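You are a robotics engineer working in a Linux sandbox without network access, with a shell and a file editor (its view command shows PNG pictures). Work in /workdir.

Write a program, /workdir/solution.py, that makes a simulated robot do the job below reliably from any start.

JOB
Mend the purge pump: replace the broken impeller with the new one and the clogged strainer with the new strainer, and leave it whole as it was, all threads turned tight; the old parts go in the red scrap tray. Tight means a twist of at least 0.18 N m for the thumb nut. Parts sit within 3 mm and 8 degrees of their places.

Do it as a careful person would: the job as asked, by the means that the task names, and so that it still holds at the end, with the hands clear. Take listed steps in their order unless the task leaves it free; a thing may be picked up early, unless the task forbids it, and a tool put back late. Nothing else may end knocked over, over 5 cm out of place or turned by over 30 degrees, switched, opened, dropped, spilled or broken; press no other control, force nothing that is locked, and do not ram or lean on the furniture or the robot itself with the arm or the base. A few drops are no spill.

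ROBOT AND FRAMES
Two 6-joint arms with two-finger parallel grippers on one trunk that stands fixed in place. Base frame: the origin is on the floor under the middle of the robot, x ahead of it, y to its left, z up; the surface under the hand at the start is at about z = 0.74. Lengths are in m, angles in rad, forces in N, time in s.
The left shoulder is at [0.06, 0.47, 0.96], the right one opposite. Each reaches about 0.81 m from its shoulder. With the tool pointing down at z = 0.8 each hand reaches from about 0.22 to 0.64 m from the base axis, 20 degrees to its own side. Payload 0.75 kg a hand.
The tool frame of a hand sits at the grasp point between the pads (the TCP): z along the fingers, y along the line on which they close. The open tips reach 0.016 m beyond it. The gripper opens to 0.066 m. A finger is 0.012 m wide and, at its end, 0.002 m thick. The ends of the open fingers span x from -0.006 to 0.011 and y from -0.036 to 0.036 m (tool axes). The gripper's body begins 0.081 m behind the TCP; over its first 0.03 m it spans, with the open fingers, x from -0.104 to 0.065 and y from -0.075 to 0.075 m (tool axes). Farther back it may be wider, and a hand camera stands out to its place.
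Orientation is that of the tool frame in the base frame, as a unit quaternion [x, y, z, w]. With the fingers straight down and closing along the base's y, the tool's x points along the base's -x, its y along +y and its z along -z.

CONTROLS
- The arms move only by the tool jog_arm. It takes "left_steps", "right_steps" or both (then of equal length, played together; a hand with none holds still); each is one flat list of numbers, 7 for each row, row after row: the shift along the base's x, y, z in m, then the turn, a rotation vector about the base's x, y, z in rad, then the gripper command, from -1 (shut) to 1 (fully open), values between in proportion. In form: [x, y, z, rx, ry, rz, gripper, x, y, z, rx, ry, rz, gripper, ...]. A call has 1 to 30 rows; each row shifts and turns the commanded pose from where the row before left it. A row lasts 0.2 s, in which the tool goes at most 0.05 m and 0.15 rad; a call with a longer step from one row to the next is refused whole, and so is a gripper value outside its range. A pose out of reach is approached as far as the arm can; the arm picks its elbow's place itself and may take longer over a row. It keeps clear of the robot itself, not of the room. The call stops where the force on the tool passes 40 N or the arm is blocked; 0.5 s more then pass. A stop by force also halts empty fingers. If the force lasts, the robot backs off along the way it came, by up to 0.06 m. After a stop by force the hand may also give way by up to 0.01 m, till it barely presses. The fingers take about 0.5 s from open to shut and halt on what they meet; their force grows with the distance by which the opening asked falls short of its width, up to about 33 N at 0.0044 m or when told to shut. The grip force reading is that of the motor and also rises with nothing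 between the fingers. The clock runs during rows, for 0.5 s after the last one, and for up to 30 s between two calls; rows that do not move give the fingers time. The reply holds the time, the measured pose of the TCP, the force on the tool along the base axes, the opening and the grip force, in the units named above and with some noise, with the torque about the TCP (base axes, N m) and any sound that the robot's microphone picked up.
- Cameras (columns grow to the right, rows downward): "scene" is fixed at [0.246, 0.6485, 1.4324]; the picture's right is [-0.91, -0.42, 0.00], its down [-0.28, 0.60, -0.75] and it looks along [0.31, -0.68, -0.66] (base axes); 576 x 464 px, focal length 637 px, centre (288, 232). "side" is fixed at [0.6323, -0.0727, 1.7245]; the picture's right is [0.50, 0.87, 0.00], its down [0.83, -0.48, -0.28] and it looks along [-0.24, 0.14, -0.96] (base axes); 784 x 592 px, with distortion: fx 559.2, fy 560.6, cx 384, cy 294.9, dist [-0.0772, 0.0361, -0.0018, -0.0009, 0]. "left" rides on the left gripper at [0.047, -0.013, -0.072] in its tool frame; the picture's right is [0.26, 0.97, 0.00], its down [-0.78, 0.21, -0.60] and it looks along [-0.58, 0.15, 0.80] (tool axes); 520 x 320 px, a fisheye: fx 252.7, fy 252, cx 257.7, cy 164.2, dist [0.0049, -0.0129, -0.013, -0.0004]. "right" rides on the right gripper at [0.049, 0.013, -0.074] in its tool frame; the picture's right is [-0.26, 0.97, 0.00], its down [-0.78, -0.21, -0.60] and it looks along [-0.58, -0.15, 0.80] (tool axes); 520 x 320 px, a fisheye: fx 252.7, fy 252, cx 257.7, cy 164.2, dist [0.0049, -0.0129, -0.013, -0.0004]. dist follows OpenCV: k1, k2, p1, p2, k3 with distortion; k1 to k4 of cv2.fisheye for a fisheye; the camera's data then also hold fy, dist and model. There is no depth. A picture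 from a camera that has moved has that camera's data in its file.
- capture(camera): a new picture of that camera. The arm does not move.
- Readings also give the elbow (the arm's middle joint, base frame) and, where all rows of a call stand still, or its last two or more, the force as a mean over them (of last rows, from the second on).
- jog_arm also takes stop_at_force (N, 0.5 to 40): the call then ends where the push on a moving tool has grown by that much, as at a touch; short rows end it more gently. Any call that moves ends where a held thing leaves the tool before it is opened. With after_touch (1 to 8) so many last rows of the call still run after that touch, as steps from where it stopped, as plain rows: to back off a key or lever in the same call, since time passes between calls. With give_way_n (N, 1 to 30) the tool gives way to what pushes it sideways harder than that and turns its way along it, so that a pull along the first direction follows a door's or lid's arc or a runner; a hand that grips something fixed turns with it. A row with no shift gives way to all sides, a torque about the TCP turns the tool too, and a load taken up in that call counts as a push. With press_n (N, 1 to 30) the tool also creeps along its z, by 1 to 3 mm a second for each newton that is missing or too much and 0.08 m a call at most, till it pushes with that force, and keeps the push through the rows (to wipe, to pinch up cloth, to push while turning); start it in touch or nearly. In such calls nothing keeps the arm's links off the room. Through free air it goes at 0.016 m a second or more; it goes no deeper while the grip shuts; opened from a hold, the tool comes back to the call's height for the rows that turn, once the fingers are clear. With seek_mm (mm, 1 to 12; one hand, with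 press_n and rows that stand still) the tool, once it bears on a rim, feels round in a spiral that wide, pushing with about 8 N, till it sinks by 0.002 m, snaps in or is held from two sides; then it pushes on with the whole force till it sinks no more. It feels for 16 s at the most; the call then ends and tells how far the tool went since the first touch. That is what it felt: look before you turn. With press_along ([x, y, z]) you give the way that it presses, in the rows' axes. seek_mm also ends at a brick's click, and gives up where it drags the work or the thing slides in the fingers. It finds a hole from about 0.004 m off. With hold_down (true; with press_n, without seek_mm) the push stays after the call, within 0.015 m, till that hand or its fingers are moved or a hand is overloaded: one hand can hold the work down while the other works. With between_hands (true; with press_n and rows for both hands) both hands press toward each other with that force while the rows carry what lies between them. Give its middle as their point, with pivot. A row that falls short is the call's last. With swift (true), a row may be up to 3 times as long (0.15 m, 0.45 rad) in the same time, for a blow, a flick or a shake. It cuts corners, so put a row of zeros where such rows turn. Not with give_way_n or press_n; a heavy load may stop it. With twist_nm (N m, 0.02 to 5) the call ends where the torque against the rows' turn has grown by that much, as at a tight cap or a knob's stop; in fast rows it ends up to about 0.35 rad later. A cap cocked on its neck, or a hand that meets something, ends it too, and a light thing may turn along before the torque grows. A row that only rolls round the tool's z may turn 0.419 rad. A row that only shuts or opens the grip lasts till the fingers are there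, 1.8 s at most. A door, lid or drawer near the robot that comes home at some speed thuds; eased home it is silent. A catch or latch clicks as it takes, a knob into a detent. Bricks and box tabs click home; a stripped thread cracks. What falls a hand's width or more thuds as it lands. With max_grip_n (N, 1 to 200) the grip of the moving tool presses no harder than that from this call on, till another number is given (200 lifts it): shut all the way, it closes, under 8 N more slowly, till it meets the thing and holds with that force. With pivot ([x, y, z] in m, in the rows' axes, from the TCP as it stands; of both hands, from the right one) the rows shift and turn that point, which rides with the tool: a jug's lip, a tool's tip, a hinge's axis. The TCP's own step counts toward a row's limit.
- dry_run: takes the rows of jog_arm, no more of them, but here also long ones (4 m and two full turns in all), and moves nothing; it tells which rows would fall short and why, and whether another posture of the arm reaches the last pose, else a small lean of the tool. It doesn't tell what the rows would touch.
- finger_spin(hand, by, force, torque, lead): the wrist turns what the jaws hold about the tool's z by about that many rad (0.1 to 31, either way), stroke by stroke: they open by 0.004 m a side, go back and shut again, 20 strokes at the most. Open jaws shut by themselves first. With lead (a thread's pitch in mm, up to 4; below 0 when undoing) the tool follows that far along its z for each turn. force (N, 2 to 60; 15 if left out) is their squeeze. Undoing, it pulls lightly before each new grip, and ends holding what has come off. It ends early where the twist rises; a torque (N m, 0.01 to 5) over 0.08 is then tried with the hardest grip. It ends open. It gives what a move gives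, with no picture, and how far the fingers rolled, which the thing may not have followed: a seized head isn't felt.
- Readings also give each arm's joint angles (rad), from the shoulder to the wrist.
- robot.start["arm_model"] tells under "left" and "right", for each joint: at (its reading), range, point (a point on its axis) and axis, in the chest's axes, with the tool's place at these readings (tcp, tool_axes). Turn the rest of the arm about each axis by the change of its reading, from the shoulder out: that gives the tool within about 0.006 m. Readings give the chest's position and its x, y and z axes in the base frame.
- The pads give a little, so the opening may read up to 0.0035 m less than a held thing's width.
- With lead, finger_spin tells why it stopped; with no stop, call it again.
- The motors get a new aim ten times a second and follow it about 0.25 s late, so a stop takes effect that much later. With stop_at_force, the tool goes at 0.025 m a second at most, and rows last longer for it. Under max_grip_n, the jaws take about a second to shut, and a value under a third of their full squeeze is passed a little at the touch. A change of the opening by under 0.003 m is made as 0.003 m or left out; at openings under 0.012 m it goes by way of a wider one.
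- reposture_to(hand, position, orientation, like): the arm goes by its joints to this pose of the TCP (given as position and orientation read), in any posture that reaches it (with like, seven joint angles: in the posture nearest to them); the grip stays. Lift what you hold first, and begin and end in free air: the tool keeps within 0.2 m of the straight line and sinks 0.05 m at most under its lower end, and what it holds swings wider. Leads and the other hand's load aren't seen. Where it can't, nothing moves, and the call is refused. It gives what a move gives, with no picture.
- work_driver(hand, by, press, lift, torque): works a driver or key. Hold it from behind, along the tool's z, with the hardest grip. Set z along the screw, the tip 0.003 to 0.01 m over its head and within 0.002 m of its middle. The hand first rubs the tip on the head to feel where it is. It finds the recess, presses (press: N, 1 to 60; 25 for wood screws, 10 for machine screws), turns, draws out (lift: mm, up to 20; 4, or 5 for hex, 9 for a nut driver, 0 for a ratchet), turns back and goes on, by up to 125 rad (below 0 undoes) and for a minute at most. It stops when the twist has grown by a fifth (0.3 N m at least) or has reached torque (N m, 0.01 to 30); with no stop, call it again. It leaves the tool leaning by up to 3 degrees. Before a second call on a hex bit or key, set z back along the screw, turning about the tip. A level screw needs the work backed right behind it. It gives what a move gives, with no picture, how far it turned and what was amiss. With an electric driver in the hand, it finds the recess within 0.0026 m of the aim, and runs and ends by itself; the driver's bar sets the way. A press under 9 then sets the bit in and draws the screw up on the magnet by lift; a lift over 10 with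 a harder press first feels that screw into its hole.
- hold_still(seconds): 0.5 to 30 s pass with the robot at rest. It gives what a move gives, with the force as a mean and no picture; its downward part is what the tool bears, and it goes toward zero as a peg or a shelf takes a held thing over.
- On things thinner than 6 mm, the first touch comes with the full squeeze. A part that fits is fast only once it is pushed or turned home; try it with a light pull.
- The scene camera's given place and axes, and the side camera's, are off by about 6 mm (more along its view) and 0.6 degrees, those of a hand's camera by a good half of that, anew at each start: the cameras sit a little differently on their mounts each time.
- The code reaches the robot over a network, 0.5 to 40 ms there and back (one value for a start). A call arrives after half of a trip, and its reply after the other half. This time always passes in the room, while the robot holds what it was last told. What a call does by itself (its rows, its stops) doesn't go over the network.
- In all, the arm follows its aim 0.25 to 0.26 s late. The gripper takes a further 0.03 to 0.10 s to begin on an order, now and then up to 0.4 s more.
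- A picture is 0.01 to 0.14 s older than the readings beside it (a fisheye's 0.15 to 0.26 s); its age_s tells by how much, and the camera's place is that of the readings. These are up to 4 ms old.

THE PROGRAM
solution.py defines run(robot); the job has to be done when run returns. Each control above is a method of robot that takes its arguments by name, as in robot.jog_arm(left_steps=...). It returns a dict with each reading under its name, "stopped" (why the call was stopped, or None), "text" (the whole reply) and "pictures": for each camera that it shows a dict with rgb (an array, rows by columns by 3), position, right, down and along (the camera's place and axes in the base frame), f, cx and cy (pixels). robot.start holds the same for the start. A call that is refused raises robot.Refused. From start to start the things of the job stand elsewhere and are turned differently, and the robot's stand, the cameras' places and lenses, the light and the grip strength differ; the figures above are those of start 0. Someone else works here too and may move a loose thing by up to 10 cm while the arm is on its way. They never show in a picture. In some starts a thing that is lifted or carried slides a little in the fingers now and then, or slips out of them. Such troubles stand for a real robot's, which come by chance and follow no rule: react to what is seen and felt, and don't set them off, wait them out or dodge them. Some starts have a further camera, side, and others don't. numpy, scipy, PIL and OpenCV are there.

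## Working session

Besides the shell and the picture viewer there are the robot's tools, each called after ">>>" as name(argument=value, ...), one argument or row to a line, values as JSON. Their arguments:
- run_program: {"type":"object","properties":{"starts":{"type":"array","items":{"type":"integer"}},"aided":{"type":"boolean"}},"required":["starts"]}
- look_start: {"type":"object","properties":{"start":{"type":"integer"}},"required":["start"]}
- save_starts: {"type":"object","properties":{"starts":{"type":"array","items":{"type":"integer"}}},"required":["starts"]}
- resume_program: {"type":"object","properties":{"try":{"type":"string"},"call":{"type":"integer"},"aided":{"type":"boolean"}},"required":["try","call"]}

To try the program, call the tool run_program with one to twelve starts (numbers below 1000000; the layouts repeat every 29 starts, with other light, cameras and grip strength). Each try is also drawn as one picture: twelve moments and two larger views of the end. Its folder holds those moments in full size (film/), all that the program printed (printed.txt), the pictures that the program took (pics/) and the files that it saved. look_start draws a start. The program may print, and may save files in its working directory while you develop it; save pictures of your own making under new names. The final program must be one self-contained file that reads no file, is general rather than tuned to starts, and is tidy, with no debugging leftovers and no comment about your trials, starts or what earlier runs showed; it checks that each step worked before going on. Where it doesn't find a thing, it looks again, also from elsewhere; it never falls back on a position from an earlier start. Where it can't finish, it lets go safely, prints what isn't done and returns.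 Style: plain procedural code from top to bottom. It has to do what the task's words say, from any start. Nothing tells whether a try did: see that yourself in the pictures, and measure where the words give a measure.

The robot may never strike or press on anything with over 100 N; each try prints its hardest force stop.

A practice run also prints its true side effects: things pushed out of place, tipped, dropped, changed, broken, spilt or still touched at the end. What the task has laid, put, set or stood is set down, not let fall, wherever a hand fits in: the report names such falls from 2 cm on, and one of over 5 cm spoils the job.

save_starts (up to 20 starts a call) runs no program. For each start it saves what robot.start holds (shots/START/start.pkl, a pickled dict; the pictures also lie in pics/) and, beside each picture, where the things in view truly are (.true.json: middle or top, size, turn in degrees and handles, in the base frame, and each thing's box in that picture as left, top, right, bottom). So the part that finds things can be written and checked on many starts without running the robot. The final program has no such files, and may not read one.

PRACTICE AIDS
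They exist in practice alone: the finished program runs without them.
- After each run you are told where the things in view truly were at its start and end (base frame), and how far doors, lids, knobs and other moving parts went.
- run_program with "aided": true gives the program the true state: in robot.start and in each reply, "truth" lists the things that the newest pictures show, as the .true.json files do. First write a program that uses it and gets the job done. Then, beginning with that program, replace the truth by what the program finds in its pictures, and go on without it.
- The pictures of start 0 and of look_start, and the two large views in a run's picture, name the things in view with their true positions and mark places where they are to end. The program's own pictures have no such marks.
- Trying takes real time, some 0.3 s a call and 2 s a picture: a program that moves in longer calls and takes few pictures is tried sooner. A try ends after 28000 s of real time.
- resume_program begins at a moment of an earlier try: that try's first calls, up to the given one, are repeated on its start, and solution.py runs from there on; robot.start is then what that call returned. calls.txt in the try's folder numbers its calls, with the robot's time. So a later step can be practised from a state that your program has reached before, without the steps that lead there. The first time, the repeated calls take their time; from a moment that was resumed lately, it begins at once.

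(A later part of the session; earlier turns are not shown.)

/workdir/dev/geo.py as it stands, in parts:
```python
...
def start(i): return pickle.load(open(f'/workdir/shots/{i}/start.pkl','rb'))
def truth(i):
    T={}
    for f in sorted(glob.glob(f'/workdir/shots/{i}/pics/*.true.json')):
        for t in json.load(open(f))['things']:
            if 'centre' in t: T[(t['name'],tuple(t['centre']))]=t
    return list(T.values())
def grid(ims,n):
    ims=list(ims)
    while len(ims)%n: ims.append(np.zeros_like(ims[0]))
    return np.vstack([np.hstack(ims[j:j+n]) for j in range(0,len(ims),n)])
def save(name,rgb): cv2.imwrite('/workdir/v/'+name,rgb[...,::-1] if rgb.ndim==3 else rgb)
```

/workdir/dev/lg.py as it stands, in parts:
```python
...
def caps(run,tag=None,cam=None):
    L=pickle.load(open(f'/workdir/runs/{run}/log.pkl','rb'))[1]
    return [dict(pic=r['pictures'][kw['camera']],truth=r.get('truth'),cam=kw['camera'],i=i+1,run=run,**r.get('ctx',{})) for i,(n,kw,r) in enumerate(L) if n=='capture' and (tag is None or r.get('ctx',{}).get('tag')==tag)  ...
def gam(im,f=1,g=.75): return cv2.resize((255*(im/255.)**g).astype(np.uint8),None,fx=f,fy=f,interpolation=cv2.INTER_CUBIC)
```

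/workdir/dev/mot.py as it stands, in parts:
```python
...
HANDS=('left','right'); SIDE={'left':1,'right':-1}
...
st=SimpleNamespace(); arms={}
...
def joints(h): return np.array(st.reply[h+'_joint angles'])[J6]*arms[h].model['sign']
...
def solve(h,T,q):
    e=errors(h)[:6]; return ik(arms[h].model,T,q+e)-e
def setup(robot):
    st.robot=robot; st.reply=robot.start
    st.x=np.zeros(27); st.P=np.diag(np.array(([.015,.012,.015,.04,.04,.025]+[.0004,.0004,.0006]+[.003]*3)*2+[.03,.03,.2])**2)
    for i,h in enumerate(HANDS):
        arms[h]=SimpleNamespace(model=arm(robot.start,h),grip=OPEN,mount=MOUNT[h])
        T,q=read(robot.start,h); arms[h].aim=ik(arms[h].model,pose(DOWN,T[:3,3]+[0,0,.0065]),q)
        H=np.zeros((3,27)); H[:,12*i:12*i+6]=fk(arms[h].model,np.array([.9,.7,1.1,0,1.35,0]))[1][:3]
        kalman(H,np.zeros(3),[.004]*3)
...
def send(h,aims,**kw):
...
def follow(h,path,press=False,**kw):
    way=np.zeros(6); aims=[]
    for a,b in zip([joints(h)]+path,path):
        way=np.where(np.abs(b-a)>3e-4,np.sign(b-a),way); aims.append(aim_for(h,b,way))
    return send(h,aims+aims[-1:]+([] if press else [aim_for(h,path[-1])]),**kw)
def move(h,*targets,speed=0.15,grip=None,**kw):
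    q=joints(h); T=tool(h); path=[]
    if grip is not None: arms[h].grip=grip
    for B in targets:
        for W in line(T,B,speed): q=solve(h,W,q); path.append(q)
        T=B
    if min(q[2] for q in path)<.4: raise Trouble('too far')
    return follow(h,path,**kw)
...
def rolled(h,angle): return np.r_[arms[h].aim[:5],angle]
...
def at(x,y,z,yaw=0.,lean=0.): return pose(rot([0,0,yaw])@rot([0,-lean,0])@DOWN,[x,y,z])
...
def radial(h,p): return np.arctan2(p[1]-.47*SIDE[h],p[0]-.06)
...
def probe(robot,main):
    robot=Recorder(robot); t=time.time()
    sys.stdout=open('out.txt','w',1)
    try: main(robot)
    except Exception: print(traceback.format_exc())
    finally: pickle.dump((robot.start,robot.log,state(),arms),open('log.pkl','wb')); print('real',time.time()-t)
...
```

```bash
cd /workdir; cat solution.py; cat dev/m1.py; cat dev/lg.py; cat dev/geo.py; cat dev/o.sh
```

```text
import sys; sys.path.insert(0,'/workdir/dev')
from mot import *
from shapes import *
def run(robot): probe(robot,main)
def scene(): return body()+cover()+[s for k,u in st.up.items() if u is not None for s in nut(k*NUTX,u)]
def spot(h,r):
    best=None; B=st.board
    for x in np.arange(B[0]-.17+r,B[0]+.17-r,.01):
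        for y in np.arange(B[1]-.317+r,B[1]+.317-r,.01):
            c=min(np.hypot(x-a,y-b)-k for a,b,k in st.taken)
            if .3<far(h,(x,y))<.55 and (best is None or c>best[0]): best=c,x,y
    st.taken.append((*best[1:],r)); print('spot',best); return best[1:]
def unscrew(h,k):
    a=arms[h]
    move(h,at(.38,st.x[25]+SIDE[h]*.17,.92)); V=[]
    for w in (OPEN,.02):
        jaws(h,w); V.append((capture(h),width(h)))
    a.mount=calibrate(h,V); touched()
    move(h,pump()@at(k*.04,-.03,.17,np.pi/2),grip=OPEN); look(h,scene(),[.008]*3+[.05]*3)
    mid=0 if h=='left' else np.pi; yaw=mid+SIDE[h]*.9
    move(h,pump()@at(k*NUTX,0,.118,yaw),grip=.035); W=look(h,scene())
    settle(h,W@at(k*NUTX,0,.116,yaw),tol=.0008,tol_z=.004)
    creep(h,(W@at(k*NUTX,0,.099))[:3,3]-tool(h)[:3,3]); W=look(h,scene())
    settle(h,W@at(k*NUTX,0,.099,yaw),tol=.0007)
    show(h,'start'); mark('on%d'%k); turned=0; home=a.aim[5]; lo=home-SIDE[h]*.9-.9; hi=lo+1.8
    for n in range(1,24):
        send(h,[rolled(h,lo),(rolled(h,lo),0.),rolled(h,hi)]); turned+=hi-lo; st.up[k]=min(.006,turned/2/np.pi*.001)
        if n%4==1: show(h,'turned')
        if n==23: break
        jaws(h,.033)
        if n%4==0:
            send(h,[rolled(h,home)]*2); touched(); W=look(h,scene()); tr()
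            settle(h,W@at(k*NUTX,0,.099+st.up[k],yaw),tol=.0008,tol_z=.0015,tol_yaw=1,tries=3)
    show(h,'last'); capture(h); tr()
    for j in range(3): creep(h,[0,0,.006]); show(h,'pull')
    capture(h); tr(); return True
def main(robot):
    setup(robot); T=robot.start['truth']; get=lambda n:[t for t in T if t['name']==n and 'centre' in t][0]
    b=get('purge pump body'); st.x[24:]=*b['centre'][:2],np.radians(b['yaw']); st.up={-1:0.,1:0.}
    st.board=get('purge pump parts board')['centre']; st.taken=[(*get(n)['centre'][:2],r) for n,r in(('purge pump body',.11),('new impeller',.021),('new strainer',.012),('red scrap tray',.085))]
    st.first=T; st.spots={}
    for h in HANDS: move(h,at(.28,.42*SIDE[h],1.0))
    for h,k in (('right',1),('left',-1)):
        unscrew(h,k)
        st.up[k]=None; U=tool(h); U[2,3]+=.03; move(h,U,speed=.06); capture(h)
        x,y=st.spots[k]=spot(h,.03); yaw=radial(h,(x,y))
        send(h,[rolled(h,0)]); move(h,at(x,y,.9,yaw),at(x,y,.79,yaw)); st.tag='nut held'; capture(h)
        creep(h,[0,0,.749+.025-.004-tool(h)[2,3]],press=True); show(h,'down'); relax(h); capture(h)
        jaws(h,.05); st.tag='nut down'; move(h,at(x,y,.80,yaw),speed=.05); capture(h); tr(); move(h,at(x,y,.81,yaw,.5)); capture(h); move(h,at(x,y,.9,yaw),at(.28,.42*SIDE[h],1.0)); st.tag=''
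    capture('scene'); mark('nuts')
    h='left'; touched(); yaw=np.pi/2
    move(h,pump()@at(-.022,0,.16,yaw),pump()@at(-.022,0,.112,yaw),grip=.035); W=look(h,scene())
    settle(h,W@at(-.022,0,.112,yaw),tol=.0008,tol_z=.004)
    creep(h,(W@at(-.022,0,.094))[:3,3]-tool(h)[:3,3]); W=look(h,scene()); settle(h,W@at(-.022,0,.094,yaw),tol=.0007)
    jaws(h,0); show(h,'cover'); st.tag='cover up'
    for j in range(5): creep(h,[0,0,.006]); show(h,'pull'); capture(h); tr('cover','body')
    U=tool(h); U[2,3]+=.03; move(h,U,speed=.05); capture(h); tr('')
    move(h,at(.3,.3,.95,yaw_of(tool(h)))); capture(h); tr('cover'); capture('scene'); tr(''); mark('open')
    h='right'; st.tag='open'; move(h,pump()@at(.06,-.03,.2,np.pi/2),grip=OPEN)
    for x,y,z,yaw,lean in((.03,-.03,.15,1.57,0),(.03,.0,.115,1.57,0),(.03,.02,.115,1.57,.1),(0,0,.12,1.9,.2),(-.022,.02,.115,1.7,.2),(-.022,0,.115,2.3,.35),(.029,0,.11,2.6,.35),(.066,0,.115,2.3,0),(.066,0,.115,3.1,0),(.05,-.05,.11,1.57,.5)):
        try: move(h,pump()@at(x,y,z,yaw,lean))
        except Trouble as e: print(e); continue
        capture(h)
    tr(''); move(h,pump()@at(.06,-.03,.2,np.pi/2)); mark('seen')
from lg import *
from ba import bundle
G=dict(pa=.0914,pb=.0544,pz0=.0042,pz=.0072,ba=.0795,bb=.0275,bz=.0455,top=.066,w1x=-.022,w1=.0225,sr=.0025,sz=.088,nx=.066,tx=.029,tr=.012,tz=.082,hr=.006,hz=.080,br=.0025)
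def model(G):
    g=SimpleNamespace(**G)
    return [box(0,0,g.pa,g.pb,g.pz0,g.pz,'plate','plate','tb'),box(0,0,g.ba,g.bb,g.bz,g.top,'deck','flank'),drum(-.022,0,.024,0,.0455,'any','any',''),drum(.028,0,.016,0,.0455,'blue','blue',''),box(-.022,.04,.006,.014,.05,.063,'any','any',''),box(.022,.04,.006,.014,.05,.063,'any','any',''),
      drum(g.w1x,0,g.w1,.06,g.top+1e-5,'well','well','t'),drum(g.nx,0,g.sr,g.top,g.sz,'steel','steel'),drum(-g.nx,0,g.sr,g.top,g.sz,'steel','steel'),
      drum(g.tx,0,g.tr,g.top,g.tz,'brass','knurl','t'),drum(g.w1x,0,g.hr,g.top,g.hz,'brass','knurl','t'),drum(g.w1x,0,g.br,g.top,g.hz+1e-5,'dark','dark','t')]
V=[]
for r in('009_start0','009_start3','009_start14'):
    for c in caps(r,'open'):
        p=c['pic']; free=finger_mask(p,c['fmount'],c['width']); A,B=inv(c['mount']),inv(c['tool'])@c['pump']
        d,sc,info=locate(p,tones(p),free,outline(model(G)),A,B,[.005]*3+[.02]*3); V.append(dict(pic=p,free=free,T=A@step(d)@B)); print(round(sc,2),end=' ')
G=bundle(model,G,V,fixed=('nx','top','pa'),iters=5)
save('a.png',grid([draw(v['pic'],v['info'],2.5)[:550,150:1100] for v in V[1::7]],2))
from geo import *
from mot import *
def caps(run,tag=None,cam=None):
    L=pickle.load(open(f'/workdir/runs/{run}/log.pkl','rb'))[1]
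    return [dict(pic=r['pictures'][kw['camera']],truth=r.get('truth'),cam=kw['camera'],i=i+1,run=run,**r.get('ctx',{})) for i,(n,kw,r) in enumerate(L) if n=='capture' and (tag is None or r.get('ctx',{}).get('tag')==tag) and cam in(None,kw['camera'])]
def gam(im,f=1,g=.75): return cv2.resize((255*(im/255.)**g).astype(np.uint8),None,fx=f,fy=f,interpolation=cv2.INTER_CUBIC)
import numpy as np, cv2, json, pickle, glob
def camR(p): return np.array([p['right'],p['down'],p['along']],float).T
def project(p,P,R=None,c=None):
    R=camR(p) if R is None else R
    c=np.array(p['position']) if c is None else c
    q=(np.asarray(P,float)-c)@R
    return proj_cam(p,q)
def proj_cam(p,q):
    m=p.get('model'); f=p['f']; fy=p.get('fy',f)
    if m=='fisheye':
        r=np.hypot(q[...,0],q[...,1])+1e-12; th=np.arctan2(r,q[...,2]); k=p['dist']; t2=th*th
        d=th*(1+t2*(k[0]+t2*(k[1]+t2*(k[2]+t2*k[3]))))
        x,y=q[...,0]/r*d,q[...,1]/r*d
    else:
        x,y=q[...,0]/q[...,2],q[...,1]/q[...,2]
        if m=='radial':
            k1,k2,p1,p2,k3=p['dist']; r2=x*x+y*y; s=1+r2*(k1+r2*(k2+r2*k3))
            x,y=x*s+2*p1*x*y+p2*(r2+2*x*x), y*s+p1*(r2+2*y*y)+2*p2*x*y
    return np.stack([p['cx']+f*x,p['cy']+fy*y],-1)
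def topview(p,z,x0=0.2,x1=0.75,y0=-0.5,y1=0.5,res=0.002):
    xs=np.arange(x1,x0,-res); ys=np.arange(y1,y0,-res)
    X,Y=np.meshgrid(xs,ys,indexing='ij')
    uv=project(p,np.stack([X,Y,np.full_like(X,z)],-1)).astype(np.float32)
    return cv2.remap(p['rgb'],uv[...,0],uv[...,1],cv2.INTER_LINEAR)
def start(i): return pickle.load(open(f'/workdir/shots/{i}/start.pkl','rb'))
def truth(i):
    T={}
    for f in sorted(glob.glob(f'/workdir/shots/{i}/pics/*.true.json')):
        for t in json.load(open(f))['things']:
            if 'centre' in t: T[(t['name'],tuple(t['centre']))]=t
    return list(T.values())
def grid(ims,n):
    ims=list(ims)
    while len(ims)%n: ims.append(np.zeros_like(ims[0]))
    return np.vstack([np.hstack(ims[j:j+n]) for j in range(0,len(ims),n)])
def save(name,rgb): cv2.imwrite('/workdir/v/'+name,rgb[...,::-1] if rgb.ndim==3 else rgb)
cat $1/out.txt | cut -c1-230 | sed 's/purge pum/P/; s/thumb nut/N/g; s/  */ /g; s/innov.*pump \[0/p [0/; s/\(\.[0-9]\{4\}\)[0-9]*/\1/g'
```

View /workdir/start0/pics/000_scene.png

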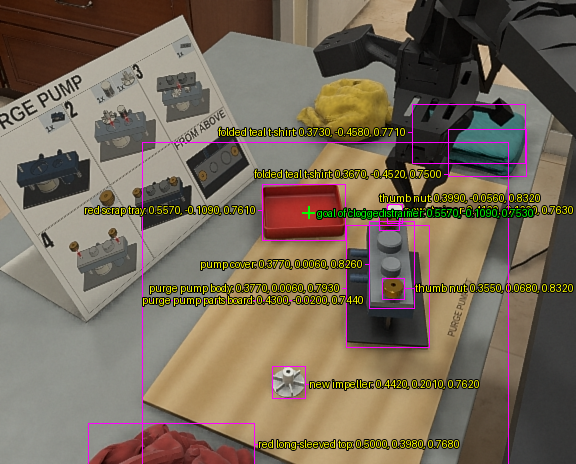

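View /workdir/start0/pics/000_side.png

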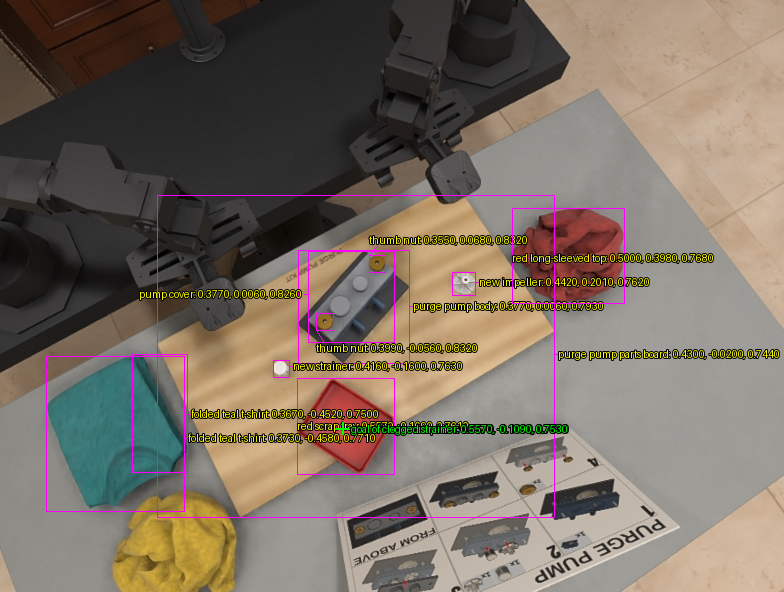

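```bash
cd /workdir; cat dev/ba.py; ls runs/009_start0 | head -50; python -c "
import sys; sys.path.insert(0,'dev')
from geo import *
for t in truth(0): print(t)
"; cat runs/009_start0/calls.txt | tail -5
```

```text
from geo import *
from vis import *
def bundle(model,G,views,iters=4,fixed=(),reaches=(4,2.5),prior=0.002,ground='wood'):
    """views: dicts with pic, free, T (object->camera)"""
    names=[k for k in G if k not in fixed]; G=dict(G)
    for it in range(iters):
        H=np.eye(len(names))/prior**2; b=np.zeros(len(names)); sc=[]; rms=[]
        for v in views:
            p=v['pic']; mod=v.get('model',model); E=outline(mod(G),ground); sg=v.get('sigma',np.array([.01]*3+[.05]*3))
            d,s,i=fit(p,tones(p),v['free'],E,v['T'],np.eye(4),sg,reaches=reaches); v['T']=T=v['T']@step(d)
            d,s,i=fit(p,tones(p),v['free'],E,T,np.eye(4),sg*0,reaches=reaches[-1:]); v['info']=i; v['score']=s; sc.append(s)
            if s<0.25: continue
            eye=inv(T)[:3,3]; seen,counts=E(eye)[4:]
            res=lambda G,d:((pixels(p,apply(T@step(d),wire(mod(G),eye,counts)[0][seen][i['ok']]))-i['hit'])*i['n']).sum(1)*np.sqrt(i['w'])
            r=res(G,np.zeros(6)); rms.append(np.sqrt((r**2).sum()/i['w'].sum()))
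            Jd=np.array([(res(G,1e-6*e)-r)/1e-6 for e in np.eye(6)]).T; Jg=np.array([(res({**G,k:G[k]+1e-6},np.zeros(6))-r)/1e-6 for k in names]).T
            Hd=inv(Jd.T@Jd+np.diag(sg**-2.)); X=Jg.T@Jd
            H+=Jg.T@Jg-X@Hd@X.T; b+=-Jg.T@r+X@Hd@Jd.T@r
        dG=np.linalg.solve(H,b)
        for k,x in zip(names,dG): G[k]+=x
    print('score %.3f rms %.2f'%(np.mean(sc),np.mean(rms)),' '.join('%s=%.2f(%.2f)'%(k,G[k]*1000,e*1000) for k,e in zip(names,np.sqrt(np.diag(inv(H))))))
    return G
calls.txt
film
film.png
log.pkl
look001_pump.jpg
look002_pump.jpg
look003_pump.jpg
look004_pump.jpg
look005_pump.jpg
look006_pump.jpg
look007_pump.jpg
look008_pump.jpg
look009_pump.jpg
look010_pump.jpg
look011_pump.jpg
look012_pump.jpg
look013_pump.jpg
look014_pump.jpg
look015_pump.jpg
look016_pump.jpg
look017_pump.jpg
look018_pump.jpg
out.txt
pics
printed.txt
solution.py
state_nuts.pkl
state_on-1.pkl
state_on1.pkl
state_open.pkl
state_seen.pkl
{'name': 'purge pump body', 'centre': [0.377, 0.006, 0.793], 'size': [0.184, 0.11, 0.088], 'yaw': -70.0, 'tilt': 0, 'foot_top_z': [0.749, 0.837], 'box': [298, 250, 409, 363]}
{'name': 'new impeller', 'centre': [0.442, 0.201, 0.762], 'size': [0.042, 0.042, 0.026], 'yaw': -112.0, 'tilt': 0, 'foot_top_z': [0.749, 0.775], 'box': [452, 272, 475, 295]}
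{'name': 'new strainer', 'centre': [0.416, -0.16, 0.763], 'size': [0.024, 0.024, 0.028], 'yaw': -87.0, 'tilt': 0, 'foot_top_z': [0.749, 0.777], 'box': [273, 360, 289, 377]}
{'name': 'pump cover', 'centre': [0.377, 0.006, 0.826], 'size': [0.16, 0.054, 0.023], 'yaw': -70.0, 'tilt': 0, 'foot_top_z': [0.815, 0.838], 'box': [308, 251, 394, 342]}
{'name': 'thumb nut', 'centre': [0.355, 0.068, 0.832], 'size': [0.026, 0.026, 0.019], 'yaw': -70.0, 'tilt': 0, 'foot_top_z': [0.823, 0.842], 'box': [369, 255, 385, 272]}
{'name': 'thumb nut', 'centre': [0.399, -0.056, 0.832], 'size': [0.026, 0.026, 0.019], 'yaw': -70.0, 'tilt': 0, 'foot_top_z': [0.823, 0.842], 'box': [316, 313, 333, 330]}
{'name': 'purge pump parts board', 'centre': [0.43, -0.02, 0.744], 'size': [0.634, 0.34, 0.009], 'yaw': -90.0, 'tilt': 0, 'foot_top_z': [0.74, 0.749], 'box': [157, 195, 554, 517]}
{'name': 'red scrap tray', 'centre': [0.557, -0.109, 0.761], 'size': [0.13, 0.11, 0.025], 'yaw': 28.0, 'tilt': 0, 'foot_top_z': [0.749, 0.774], 'box': [297, 378, 394, 474]}
{'name': 'folded teal t-shirt', 'centre': [0.373, -0.458, 0.771], 'size': [0.189, 0.229, 0.021], 'yaw': -89.0, 'tilt': 0, 'foot_top_z': [0.761, 0.782], 'box': [46, 356, 184, 511]}
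{'name': 'folded teal t-shirt', 'centre': [0.367, -0.452, 0.75], 'size': [0.189, 0.229, 0.021], 'yaw': -91.0, 'tilt': 0, 'foot_top_z': [0.74, 0.761], 'box': [132, 354, 187, 472]}
{'name': 'red long-sleeved top', 'centre': [0.5, 0.398, 0.768], 'corners': [[0.552, 0.324, 0.765], [0.578, 0.457, 0.745], [0.475, 0.5, 0.768], [0.415, 0.355, 0.751]], 'top_z': 0.832, 'own_corners': [[0.513, 0.314, 0.744], [0.469, 0.323, 0.741], [0.427, 0.402, 0.755], [0.498, 0.458, 0.755]], 'lies_open': 0.15, 'neck': [0.419, 0.419, 0.753], 'box': [512, 208, 624, 303]}
249 362.0 s jog_arm
250 362.0 s capture
251 365.8 s jog_arm
252 365.8 s capture
253 367.9 s jog_arm
```

```bash
cd /workdir/dev; cat > /tmp/a.py <<'E'
import sys; sys.path.insert(0,'/workdir/dev')
from lg import *
C=caps('009_start0','open')
print(len(C))
save('a.png',grid([gam(c['pic']['rgb'],1.6) for c in [C[i] for i in (0,1,4,5,6,9)]],2))
for t in C[-1]['truth']: print(t)
E
python /tmp/a.py; sh o.sh ../runs/009_start0 | tail -40
```

```text
10
{'name': 'purge pump body', 'centre': [0.362, 0.007, 0.793], 'size': [0.184, 0.11, 0.088], 'yaw': -71.0, 'tilt': 0, 'foot_top_z': [0.749, 0.837]}
{'name': 'new impeller', 'centre': [0.441, 0.201, 0.762], 'size': [0.042, 0.042, 0.026], 'yaw': -112.0, 'tilt': 0, 'foot_top_z': [0.749, 0.775]}
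{'name': 'new strainer', 'centre': [0.415, -0.159, 0.763], 'size': [0.024, 0.024, 0.028], 'yaw': -87.0, 'tilt': 0, 'foot_top_z': [0.749, 0.777]}
{'name': 'pump cover', 'centre': [0.305, 0.278, 0.936], 'size': [0.16, 0.054, 0.023], 'yaw': -72.0, 'tilt': 1, 'foot_top_z': [0.922, 0.949]}
{'name': 'thumb nut', 'centre': [0.287, 0.265, 0.758], 'size': [0.026, 0.026, 0.019], 'yaw': 108.0, 'tilt': 0, 'foot_top_z': [0.749, 0.768]}
{'name': 'thumb nut', 'centre': [0.316, -0.307, 0.758], 'size': [0.026, 0.026, 0.019], 'yaw': -20.0, 'tilt': 0, 'foot_top_z': [0.749, 0.768]}
{'name': 'broken impeller', 'centre': [0.355, 0.028, 0.816], 'size': [0.042, 0.042, 0.026], 'yaw': -71.0, 'tilt': 0, 'foot_top_z': [0.803, 0.829]}
{'name': 'clogged strainer', 'centre': [0.371, -0.021, 0.817], 'size': [0.024, 0.024, 0.028], 'yaw': -70.0, 'tilt': 0, 'foot_top_z': [0.803, 0.831]}
{'name': 'red scrap tray', 'top': [0.556, -0.108, 0.753], 'size': [0.12, 0.1], 'yaw': 28.0}
{'name': 'purge pump parts board', 'centre': [0.429, -0.019, 0.744], 'size': [0.634, 0.34, 0.009], 'yaw': -90.0, 'tilt': 0, 'foot_top_z': [0.74, 0.749]}
{'name': 'red scrap tray', 'centre': [0.556, -0.108, 0.761], 'size': [0.13, 0.11, 0.025], 'yaw': 28.0, 'tilt': 0, 'foot_top_z': [0.749, 0.774]}
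{'name': 'red long-sleeved top', 'centre': [0.5, 0.398, 0.768], 'corners': [[0.552, 0.324, 0.765], [0.578, 0.457, 0.745], [0.475, 0.5, 0.768], [0.415, 0.355, 0.751]], 'top_z': 0.832, 'own_corners': [[0.513, 0.314, 0.744], [0.469, 0.323, 0.741], [0.427, 0.402, 0.755], [0.498, 0.458, 0.755]], 'lies_open': 0.15, 'neck': [0.419, 0.419, 0.753]}
{'name': 'folded teal t-shirt', 'centre': [0.367, -0.452, 0.75], 'size': [0.189, 0.229, 0.021], 'yaw': -91.0, 'tilt': 0, 'foot_top_z': [0.74, 0.761]}
{'name': 'folded teal t-shirt', 'centre': [0.373, -0.458, 0.771], 'size': [0.189, 0.229, 0.021], 'yaw': -89.0, 'tilt': 0, 'foot_top_z': [0.761, 0.782]}
look 15 left score 0.74 p [0.3639, 0.0054] -73.37 tool in pump [-65.3, 1.0, 101.2]
 T [('P', [0.364, 0.003, 0.793], -73.0, 0), ('N', [0.345, 0.067, 0.837], 119.0, 0), ('N', [0.316, -0.308, 0.758], -20.0, 0)]
settle [[-1.2, 0.4, 2.4, 6.1, -9.9, 86.0], [0.4, -1.7, 0.7, 5.5, -13.9, 88.7], [0.3, -1.7, 2.6, 9.4, -10.8, 88.6], [0.4, -0.2, -0.5, 22.4, -6.1, 90.5]]
 169 turned 265.4 tool [-68.3, -3.1, 104.2] q5 0.445 defl [ -5 -14 -9 -2 -7 14] w 0.0244 32.5 F [-1.3, -0.3, 5.0] M -0.04 
look 16 left score 0.77 p [0.3622, 0.0065] -72.5 tool in pump [-64.7, 1.3, 105.7]
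 T [('P', [0.363, 0.005, 0.793], -73.0, 0), ('N', [0.343, 0.068, 0.838], 171.0, 0), ('N', [0.316, -0.308, 0.758], -20.0, 0)]
settle [[-1.6, 0.8, -1.0, 22.3, -0.9, 99.0], [1.0, -2.3, 1.0, -4.5, -2.4, 7.1], [-0.0, -0.8, 1.8, 4.5, 3.9, 7.1], [0.6, -0.7, 0.5, 10.1, 4.6, 7.9]]
 182 turned 287.8 tool [-67.9, -1.8, 105.2] q5 0.44 defl [ -2 -16 -6 -3 -5 19] w 0.0249 32.7 F [2.9, -5.1, 5.1] M -0.09 
 186 last 297.2 tool [-67.8, -0.7, 105.2] q5 0.445 defl [ 0 -16 -6 -3 -3 14] w 0.0249 32.8 F [1.0, -3.4, 6.6] M 0.01 
 T [('P', [0.362, 0.007, 0.793], -71.0, 0), ('N', [0.341, 0.069, 0.838], 122.0, 0), ('N', [0.316, -0.307, 0.758], -20.0, 0)]
 188 pull 298.6 tool [-68.1, -1.6, 110.2] q5 0.438 defl [ 0 -18 -5 -4 2 7] w 0.0249 32.5 F [3.0, -5.2, -0.2] M 0.02 
 189 pull 299.9 tool [-68.5, -1.9, 115.4] q5 0.438 defl [ 0 -16 -8 -1 6 0] w 0.0249 33.4 F [3.5, -4.9, 0.4] M -0.05 
 190 pull 301.3 tool [-69.5, -2.6, 120.2] q5 0.436 defl [ 0 -16 -9 -2 5 2] w 0.0249 32.9 F [-0.1, -0.8, -1.9] M -0.01 
 T [('P', [0.362, 0.007, 0.793], -71.0, 0), ('N', [0.339, 0.07, 0.853], 121.0, 2), ('N', [0.316, -0.307, 0.758], -20.0, 0)]
spot (np.float64(0.1431), np.float64(0.2900), np.float64(0.2630))
 197 down 309.1 tool [-269.7, 5.8, 24.3] q5 -0.044 defl [ 0 10 -5 -6 -9 11] w 0.0249 32.9 F [-3.4, 2.4, 15.8] M -0.03 
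 T [('P', [0.362, 0.007, 0.793], -71.0, 0), ('N', [0.287, 0.265, 0.758], 108.0, 0), ('N', [0.316, -0.307, 0.758], -20.0, 0)]
MARK nuts 206
look 17 left score 0.73 p [0.3611, 0.0075] -71.41 tool in pump [-22.5, -0.4, 109.6]
settle [[0.5, -0.4, 2.4, -3.9, -1.5, 25.4]]
look 18 left score 0.71 p [0.3611, 0.0075] -71.39 tool in pump [-22.9, 0.3, 94.8]
settle [[-0.0, -1.0, -0.8, -8.0, -0.4, 27.0], [-0.2, -1.4, 1.8, -6.6, 2.8, 27.7], [1.4, -1.7, 4.1, -3.4, -1.9, 25.7], [0.5, -1.1, 3.5, 6.3, 7.0, 26.5], [0.9, -2.3, 3.7, 7.7, 10.3, 27.2], [0.7, -2.0, 4.4, 16.0, 15.9, 27.2]]
 216 cover 331.5 tool [-24.0, 0.4, 90.8] q5 1.264 defl [ 0 -20 -14 2 9 -2] w 0.0263 33.1 F [2.4, -2.5, -0.2] M 0.01 
 217 pull 332.8 tool [-24.3, -0.6, 94.1] q5 1.265 defl [ -2 -21 -9 1 9 -1] w 0.026 32.9 F [5.5, -9.2, -1.2] M 0.0 
 T [('P', [0.362, 0.007, 0.793], -71.0, 0), ('pump cove', [0.361, 0.008, 0.83], -72.0, 0)]
 219 pull 334.2 tool [-24.1, -1.3, 95.9] q5 1.271 defl [ -2 -24 -9 2 14 -6] w 0.026 33.4 F [8.0, -12.2, -1.7] M 0.09 
 T [('P', [0.362, 0.007, 0.793], -71.0, 0), ('pump cove', [0.361, 0.008, 0.832], -72.0, 1)]
 221 pull 335.6 tool [-24.9, -1.1, 99.6] q5 1.276 defl [ 0 -19 -11 2 9 -5] w 0.026 32.6 F [6.1, -7.7, -0.6] M 0.04 
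 T [('P', [0.362, 0.007, 0.793], -71.0, 0), ('pump cove', [0.361, 0.008, 0.836], -71.0, 1)]
 223 pull 337.0 tool [-24.4, -1.0, 102.0] q5 1.278 defl [ 0 -25 -5 0 10 -2] w 0.026 33.1 F [8.3, -12.5, -0.5] M 0.07 
 T [('P', [0.362, 0.007, 0.793], -71.0, 0), ('pump cove', [0.361, 0.008, 0.838], -71.0, 1)]
 225 pull 338.4 tool [-24.7, -1.0, 105.0] q5 1.279 defl [ -1 -23 -6 3 6 -1] w 0.026 32.8 F [5.0, -8.0, -2.5] M -0.02 
 T [('P', [0.362, 0.007, 0.793], -71.0, 0), ('pump cove', [0.361, 0.008, 0.841], -71.0, 2)]
 T [('P', [0.362, 0.007, 0.793], -71.0, 0), ('new impel', [0.441, 0.201, 0.762], -112.0, 0), ('new strai', [0.415, -0.159, 0.763], -87.0, 0), ('pump cove', [0.359, 0.01, 0.866], -72.0, 1), ('N', [0.287, 0.265, 0.
 T [('pump cove', [0.304, 0.278, 0.935], -72.0, 1)]
 T [('P', [0.362, 0.007, 0.793], -71.0, 0), ('new impel', [0.441, 0.201, 0.762], -112.0, 0), ('new strai', [0.415, -0.159, 0.763], -87.0, 0), ('pump cove', [0.304, 0.278, 0.935], -72.0, 1), ('N', [0.287, 0.265, 0
MARK open 231
 T [('P', [0.362, 0.007, 0.793], -71.0, 0), ('new impel', [0.441, 0.201, 0.762], -112.0, 0), ('new strai', [0.415, -0.159, 0.763], -87.0, 0), ('pump cove', [0.305, 0.278, 0.936], -72.0, 1), ('N', [0.287, 0.265, 0
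MARK seen 253
real 903.8386
```

View /workdir/v/a.png

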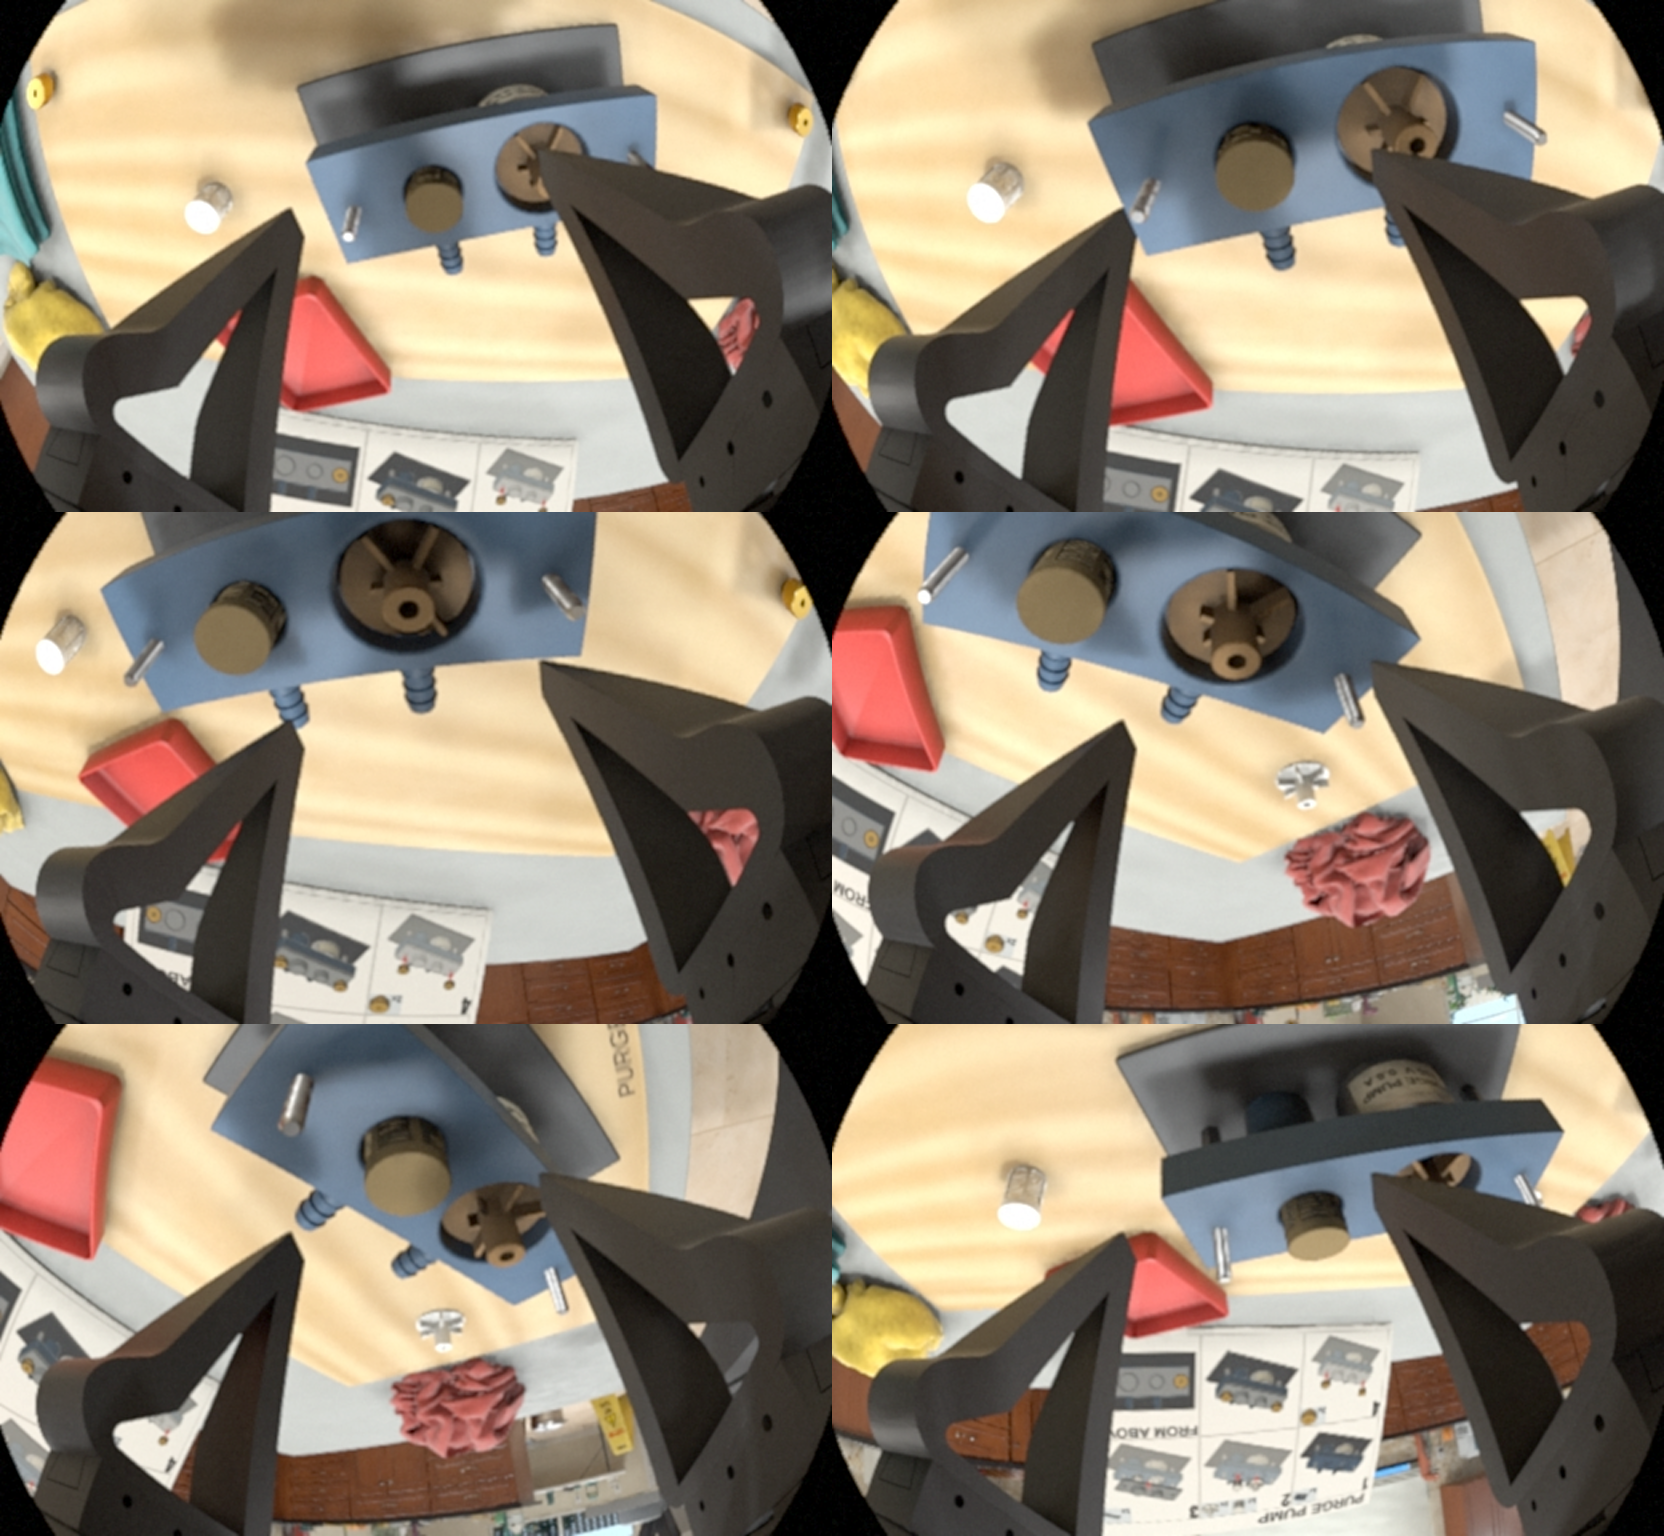

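```bash
cd /workdir/dev; cat sag.py; cat jl.py; cat ../runs/008_start0/solution.py; cat plot.py; python - <<'E'
from geo import *
s=start(0); print(s['arm_model']['left']); print(s['text'][:1500])
E
```

```text
from geo import *
from kin import *
from plot import plot
from scipy.optimize import least_squares
np.set_printoptions(precision=1,suppress=True,linewidth=200)
DOWN=np.diag([-1.,1,-1])
D=[]
for st in (0,4,10,22):
    s,L=pickle.load(open(f'../runs/004_start{st}/log.pkl','rb'))
    for h in('left','right'):
        a=arm(s,h); R0,q0=read(s,h); C0=pose(DOWN,R0[:3,3]+[0,0,.0065])
        qc=ik(a,C0,q0); prevT=R0; rows=[]; qp=q0
        print(st,h,'start',R0[:3,3]*1000,(qc-q0)*1000, 'fk-read',gap(fk(a,q0)[0],R0)*1000)
        for tag,hh,T,r in L:
            if hh!=h or tag not in('go','step'): continue
            e=gap(T,prevT); path=[]
            for f in (.25,.5,.75,.9,1):
                W=pose(rot(e[3:]*f)@prevT[:3,:3],prevT[:3,3]+e[:3]*f)
                C=pose(W[:3,:3]@R0[:3,:3].T@DOWN,W[:3,3]+[0,0,.0065]); qc=ik(a,C,qc); path.append(qc)
            prevT=T; M,q=read(r,h)
            rows.append(dict(qc=qc,q=q,dq=q-qp,last=path[-1]-path[-3],tag=tag,F=np.r_[r[h+'_wrist_force'],r[h+'_ft_torque']],J=fk(a,q)[1],fe=gap(fk(a,q)[0],M),T=M)); qp=q
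        D.append((st,h,a,rows))
        print('   fk-read',np.mean([x['fe'] for x in rows],0)*1000,np.std([x['fe'] for x in rows],0)*1000)
pickle.dump(D,open('sag.pkl','wb'))
ims=[]
for j in range(6):
    ims.append(plot([([ (x['qc']-x['q'])[j]*1000 for x in rows],[(x['J'].T@x['F'])[j] for x in rows]) for st,h,a,rows in D[:6]],500,250,f'j{j} torque vs defl'))
    ims.append(plot([([ x['J'][2,j]*1000 if j in(1,2,4) else x['q'][j] for x in rows if abs(x['dq'][j])>.005],[(x['qc']-x['q'])[j]*1000 for x in rows if abs(x['dq'][j])>.005]) for st,h,a,rows in D[:6]],500,250,f'j{j} defl vs lever'))
save('a.png',grid(ims,4))
from geo import *
from kin import *
import sys
np.set_printoptions(precision=0,suppress=True,linewidth=200,formatter={'float':lambda x:'%4.0f'%x})
def series(f,h):
    s,L=pickle.load(open(f,'rb'))[:2]; a=arm(s,h); C,q=read(s,h); C=pose(np.diag([-1.,1,-1]),C[:3,3]+[0,0,.0065]); qc=q; out=[]
    for i,(name,kw,r) in enumerate(L):
        if name=='jog_arm' and h+'_steps' in kw:
            R=np.array(kw[h+'_steps']).reshape(-1,7); path=[]
            for e in R: C=pose(rot(e[3:6])@C[:3,:3],C[:3,3]+e[:3]); qc=ik(a,C,qc); path.append(qc)
            out.append((i+1,np.array(path),read(r,h)[1],r))
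        elif name=='finger_spin' and kw['hand']==h: break
    return out
if __name__=='__main__':
    o=series(sys.argv[1],sys.argv[2])
    for a,b in zip(o,o[1:]): print('%3d %2d %5.1f'%(b[0],len(b[1]),b[3]['time']),'dqc',(b[1][-1]-a[1][-1])*1000,'dq',(b[2]-a[2])*1000,'lead',(b[1][-1]-b[2])*1000)
import sys,time; sys.path.insert(0,'/workdir/dev')
from mot import *
from shapes import *
def run(robot):
    robot=Recorder(robot); t=time.time()
    sys.stdout=open('out.txt','w',1)
    try: main(robot)
    finally: pickle.dump((robot.start,robot.log,{k:v for k,v in vars(st).items() if k!='robot'},arms),open('log.pkl','wb')); print('real',time.time()-t)
def main(robot):
    setup(robot); T=robot.start['truth']; get=lambda n:[t for t in T if t['name']==n and 'centre' in t][0]
    b=get('purge pump body'); st.x[24:]=*b['centre'][:2],np.radians(b['yaw'])
    for h in HANDS: move(h,at(.28,.42*SIDE[h],1.0))
    h='left' if b['yaw']>-80 else 'right'; a=arms[h]; k=-SIDE[h]; S=body()+cover()+nut(-NUTX)+nut(NUTX); st.h=h
    move(h,at(.38,st.x[25]+SIDE[h]*.17,.92),rest=1); V=[]
    for w in (OPEN,.02):
        jaws(h,w); V.append((capture(h),width(h)))
    a.mount=calibrate(h,V)
    move(h,pump()@at(k*.05,-.01,.14,np.pi/2),grip=OPEN,rest=1); look(h,S,[.008]*3+[.05]*3)
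    st.rec=[]; rng=np.random.default_rng(1)
    def rec(tag,pic=False): st.rec.append((tag,st.reply['time'],a.aim.copy(),joints(h),st.reply,capture(h) if pic else None))
    def hold(tag,*ts):
        for t in ts: call('hold_still',seconds=t); rec(tag)
    rec('arrive'); hold('hold',.5,1,3)
    send(h,[joints(h)+SAG]); rec('centre'); hold('hold',.5,2)
    for j,d in((3,.002),(4,.002),(0,.002),(2,.003),(1,.004)):
        for s in [1]*7+[-1]*14+[1]*7:
            send(h,[a.aim+np.eye(6)[j]*d*s]); rec('stair%d'%j)
    home=a.aim.copy()
    for i in range(48):
        t=home+np.r_[0,0,0,rng.uniform(-.012,.012,2),0]; n=1 if i%2 else 3; a0=a.aim
        send(h,[a0+(t-a0)*(m+1)/n for m in range(n)]); rec('rand%d'%n)
        if i%3==0: call('hold_still',seconds=.5); rec('after',True)
    send(h,[home])
    for q in list(np.linspace(-2.8,2.8,8))+list(np.linspace(2.4,-2.4,7)):
        send(h,[rolled(h,q)]); rec('roll')
    send(h,[home]); rec('home')
    for w in (.036,.02,.036,.02,OPEN): jaws(h,w); rec('jaws')
    for i in range(16):
        d=rng.uniform(.003,.02)*(1 if i%4<2 else -1); lead=np.sign(d)*.015; a0=a.aim; t=a0.copy(); t[1]=joints(h)[1]+d+lead+SAG[1]; t[4]-=.6*d; n=4 if i<8 else 1
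        first=a0.copy(); first[1]=t[1]-d
        send(h,[first]+[first+(t-first)*(m+1)/n for m in range(n)]); rec('sh %.1f'%(d*1000)); call('hold_still',seconds=.5); rec('after',True)
import numpy as np, cv2
def plot(series,w=780,h=170,title=''):
    im=np.full((h,w,3),255,np.uint8)
    cols=[(0,0,255),(255,0,0),(0,160,0),(0,0,0),(200,0,200),(0,180,180)]
    S=[(np.arange(len(s)),np.array(s),True) if not isinstance(s,tuple) else (np.array(s[0]),np.array(s[1]),False) for s in series]
    x0=min(s[0].min() for s in S);x1=max(s[0].max() for s in S);y0=min(s[1].min() for s in S);y1=max(s[1].max() for s in S)
    f=lambda x,y:(int(10+(x-x0)/(x1-x0+1e-12)*(w-20)),int(h-8-(y-y0)/(y1-y0+1e-12)*(h-26)))
    if y0<0<y1: cv2.line(im,f(x0,0),f(x1,0),(200,200,200))
    if x0<0<x1: cv2.line(im,f(0,y0),f(0,y1),(200,200,200))
    for (x,y,l),c in zip(S,cols*3):
        P=[f(a,b) for a,b in zip(x,y)]
        for p in P: cv2.circle(im,p,2,c,-1)
        if l: cv2.polylines(im,[np.array(P)],False,c)
    cv2.putText(im,f'{title} x {x0:.3g}..{x1:.3g} y {y0:.4g}..{y1:.4g}',(5,13),0,0.45,(0,0,0)); cv2.rectangle(im,(0,0),(w-1,h-1),(0,0,0))
    return im
{'at': [0.89658, 0.24068, 0.0, 1.24791, 0.0014, 1.66888, 0.89274], 'range': [[-3.05433, 3.05433], [-1.81514, 1.22173], [0.0, 0.0], [0.03491, 3.10669], [-3.05433, 3.05433], [-1.8326, 2.19911], [-3.05433, 3.05433]], 'point': [[0.06, 0.47, -0.0481], [0.06, 0.47, 0.0], [0.06, 0.47, 0.0], [0.1407, 0.369, 0.2772], [0.2652, 0.2133, 0.2936], [0.3274, 0.1354, 0.3018], [0.3262, 0.1366, 0.1971]], 'axis': [[0.0, 0.0, -1.0], [0.7812, 0.6243, 0.0], [0.0, 0.0, 0.0], [0.7812, 0.6243, 0.0], [-0.6221, 0.7786, -0.0822], [0.7813, 0.6242, -0.0015], [0.0109, -0.0113, 0.9999]], 'slides': [False, False, False, False, False, False, False], 'tcp': [0.3253, 0.1377, 0.1021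], 'tool_axes': [[-0.9999, 0.0031, 0.0102], [0.0033, 0.9999, 0.0113], [-0.0101, 0.0113, -0.9999]]}
time: 0.0
left_position: [0.3253, 0.1377, 1.0621]
left_orientation: [0.002, 1.0, 0.005, -0.005]
left_wrist_force: [0.7, 0.2, 0.3]
left_ft_torque: [0.02, 0.02, -0.03]
left_width: 0.0661
left_gripper_force: 0.1
left_joint angles: [0.897, 0.241, 0.0, 1.248, 0.002, 1.669, 0.894]
left_elbow: [0.141, 0.3691, 1.237]
right_position: [0.32, -0.1492, 1.046]
right_orientation: [-0.002, 1.0, -0.005, -0.004]
right_wrist_force: [-1.1, 0.5, -0.3]
right_ft_torque: [0.02, 0.0, 0.02]
right_width: 0.0661
right_gripper_force: 0.0
right_joint angles: [0.89, 0.192, 0.0, 1.37, 0.002, 1.593, 0.885]
right_elbow: [0.1331, -0.38, 1.243]
chest position: [-0.0001, 0.0, 0.9599]
chest axes: [[1.0, 0.0, 0.0], [0.0, 1.0, 0.0], [0.0, 0.0, 1.0]]
```

```bash
cd /workdir; cp solution.py dev/probe_009.py; cat > solution.py <<'E'
import sys; sys.path.insert(0,'/workdir/dev')
from mot import *
def run(robot): probe(robot,main)
def main(robot):
    setup(robot); rng=np.random.default_rng(int(robot.start['left_position'][0]*1e4)); st.rec=[]
    for h in HANDS: move(h,at(.28,.42*SIDE[h],1.0))
    for h in HANDS:
        for i in range(14):
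            r=rng.uniform(.33,.55); lean=rng.uniform(.1,.55)*(i%2); az=-SIDE[h]*rng.uniform(.3,.9); roll=rng.uniform(-2.2,2.2) if not lean else rng.uniform(-.4,.4)
            R=r+.2*np.sin(lean); T=at(.06+R*np.cos(az),.47*SIDE[h]+R*np.sin(az),rng.uniform(.90,.92),az+roll,lean)
            send(h,[rolled(h,roll)]); move(h,T); st.rec.append((h,'move',arms[h].aim,joints(h),solve(h,T,joints(h)),0))
            s=rng.choice([-1,1],6)
            for k in range(4):
                q=joints(h); s=-s if k%2 else rng.choice([-1,1],6); t=q+s*rng.uniform(.006,.012,6)
                follow(h,[t],press=True); st.rec.append((h,'push',arms[h].aim,joints(h),t,q))
        move(h,at(.28,.42*SIDE[h],1.0,radial(h,(.28,.42*SIDE[h]))+joints(h)[5]))
E
```

```text
(no output)
```

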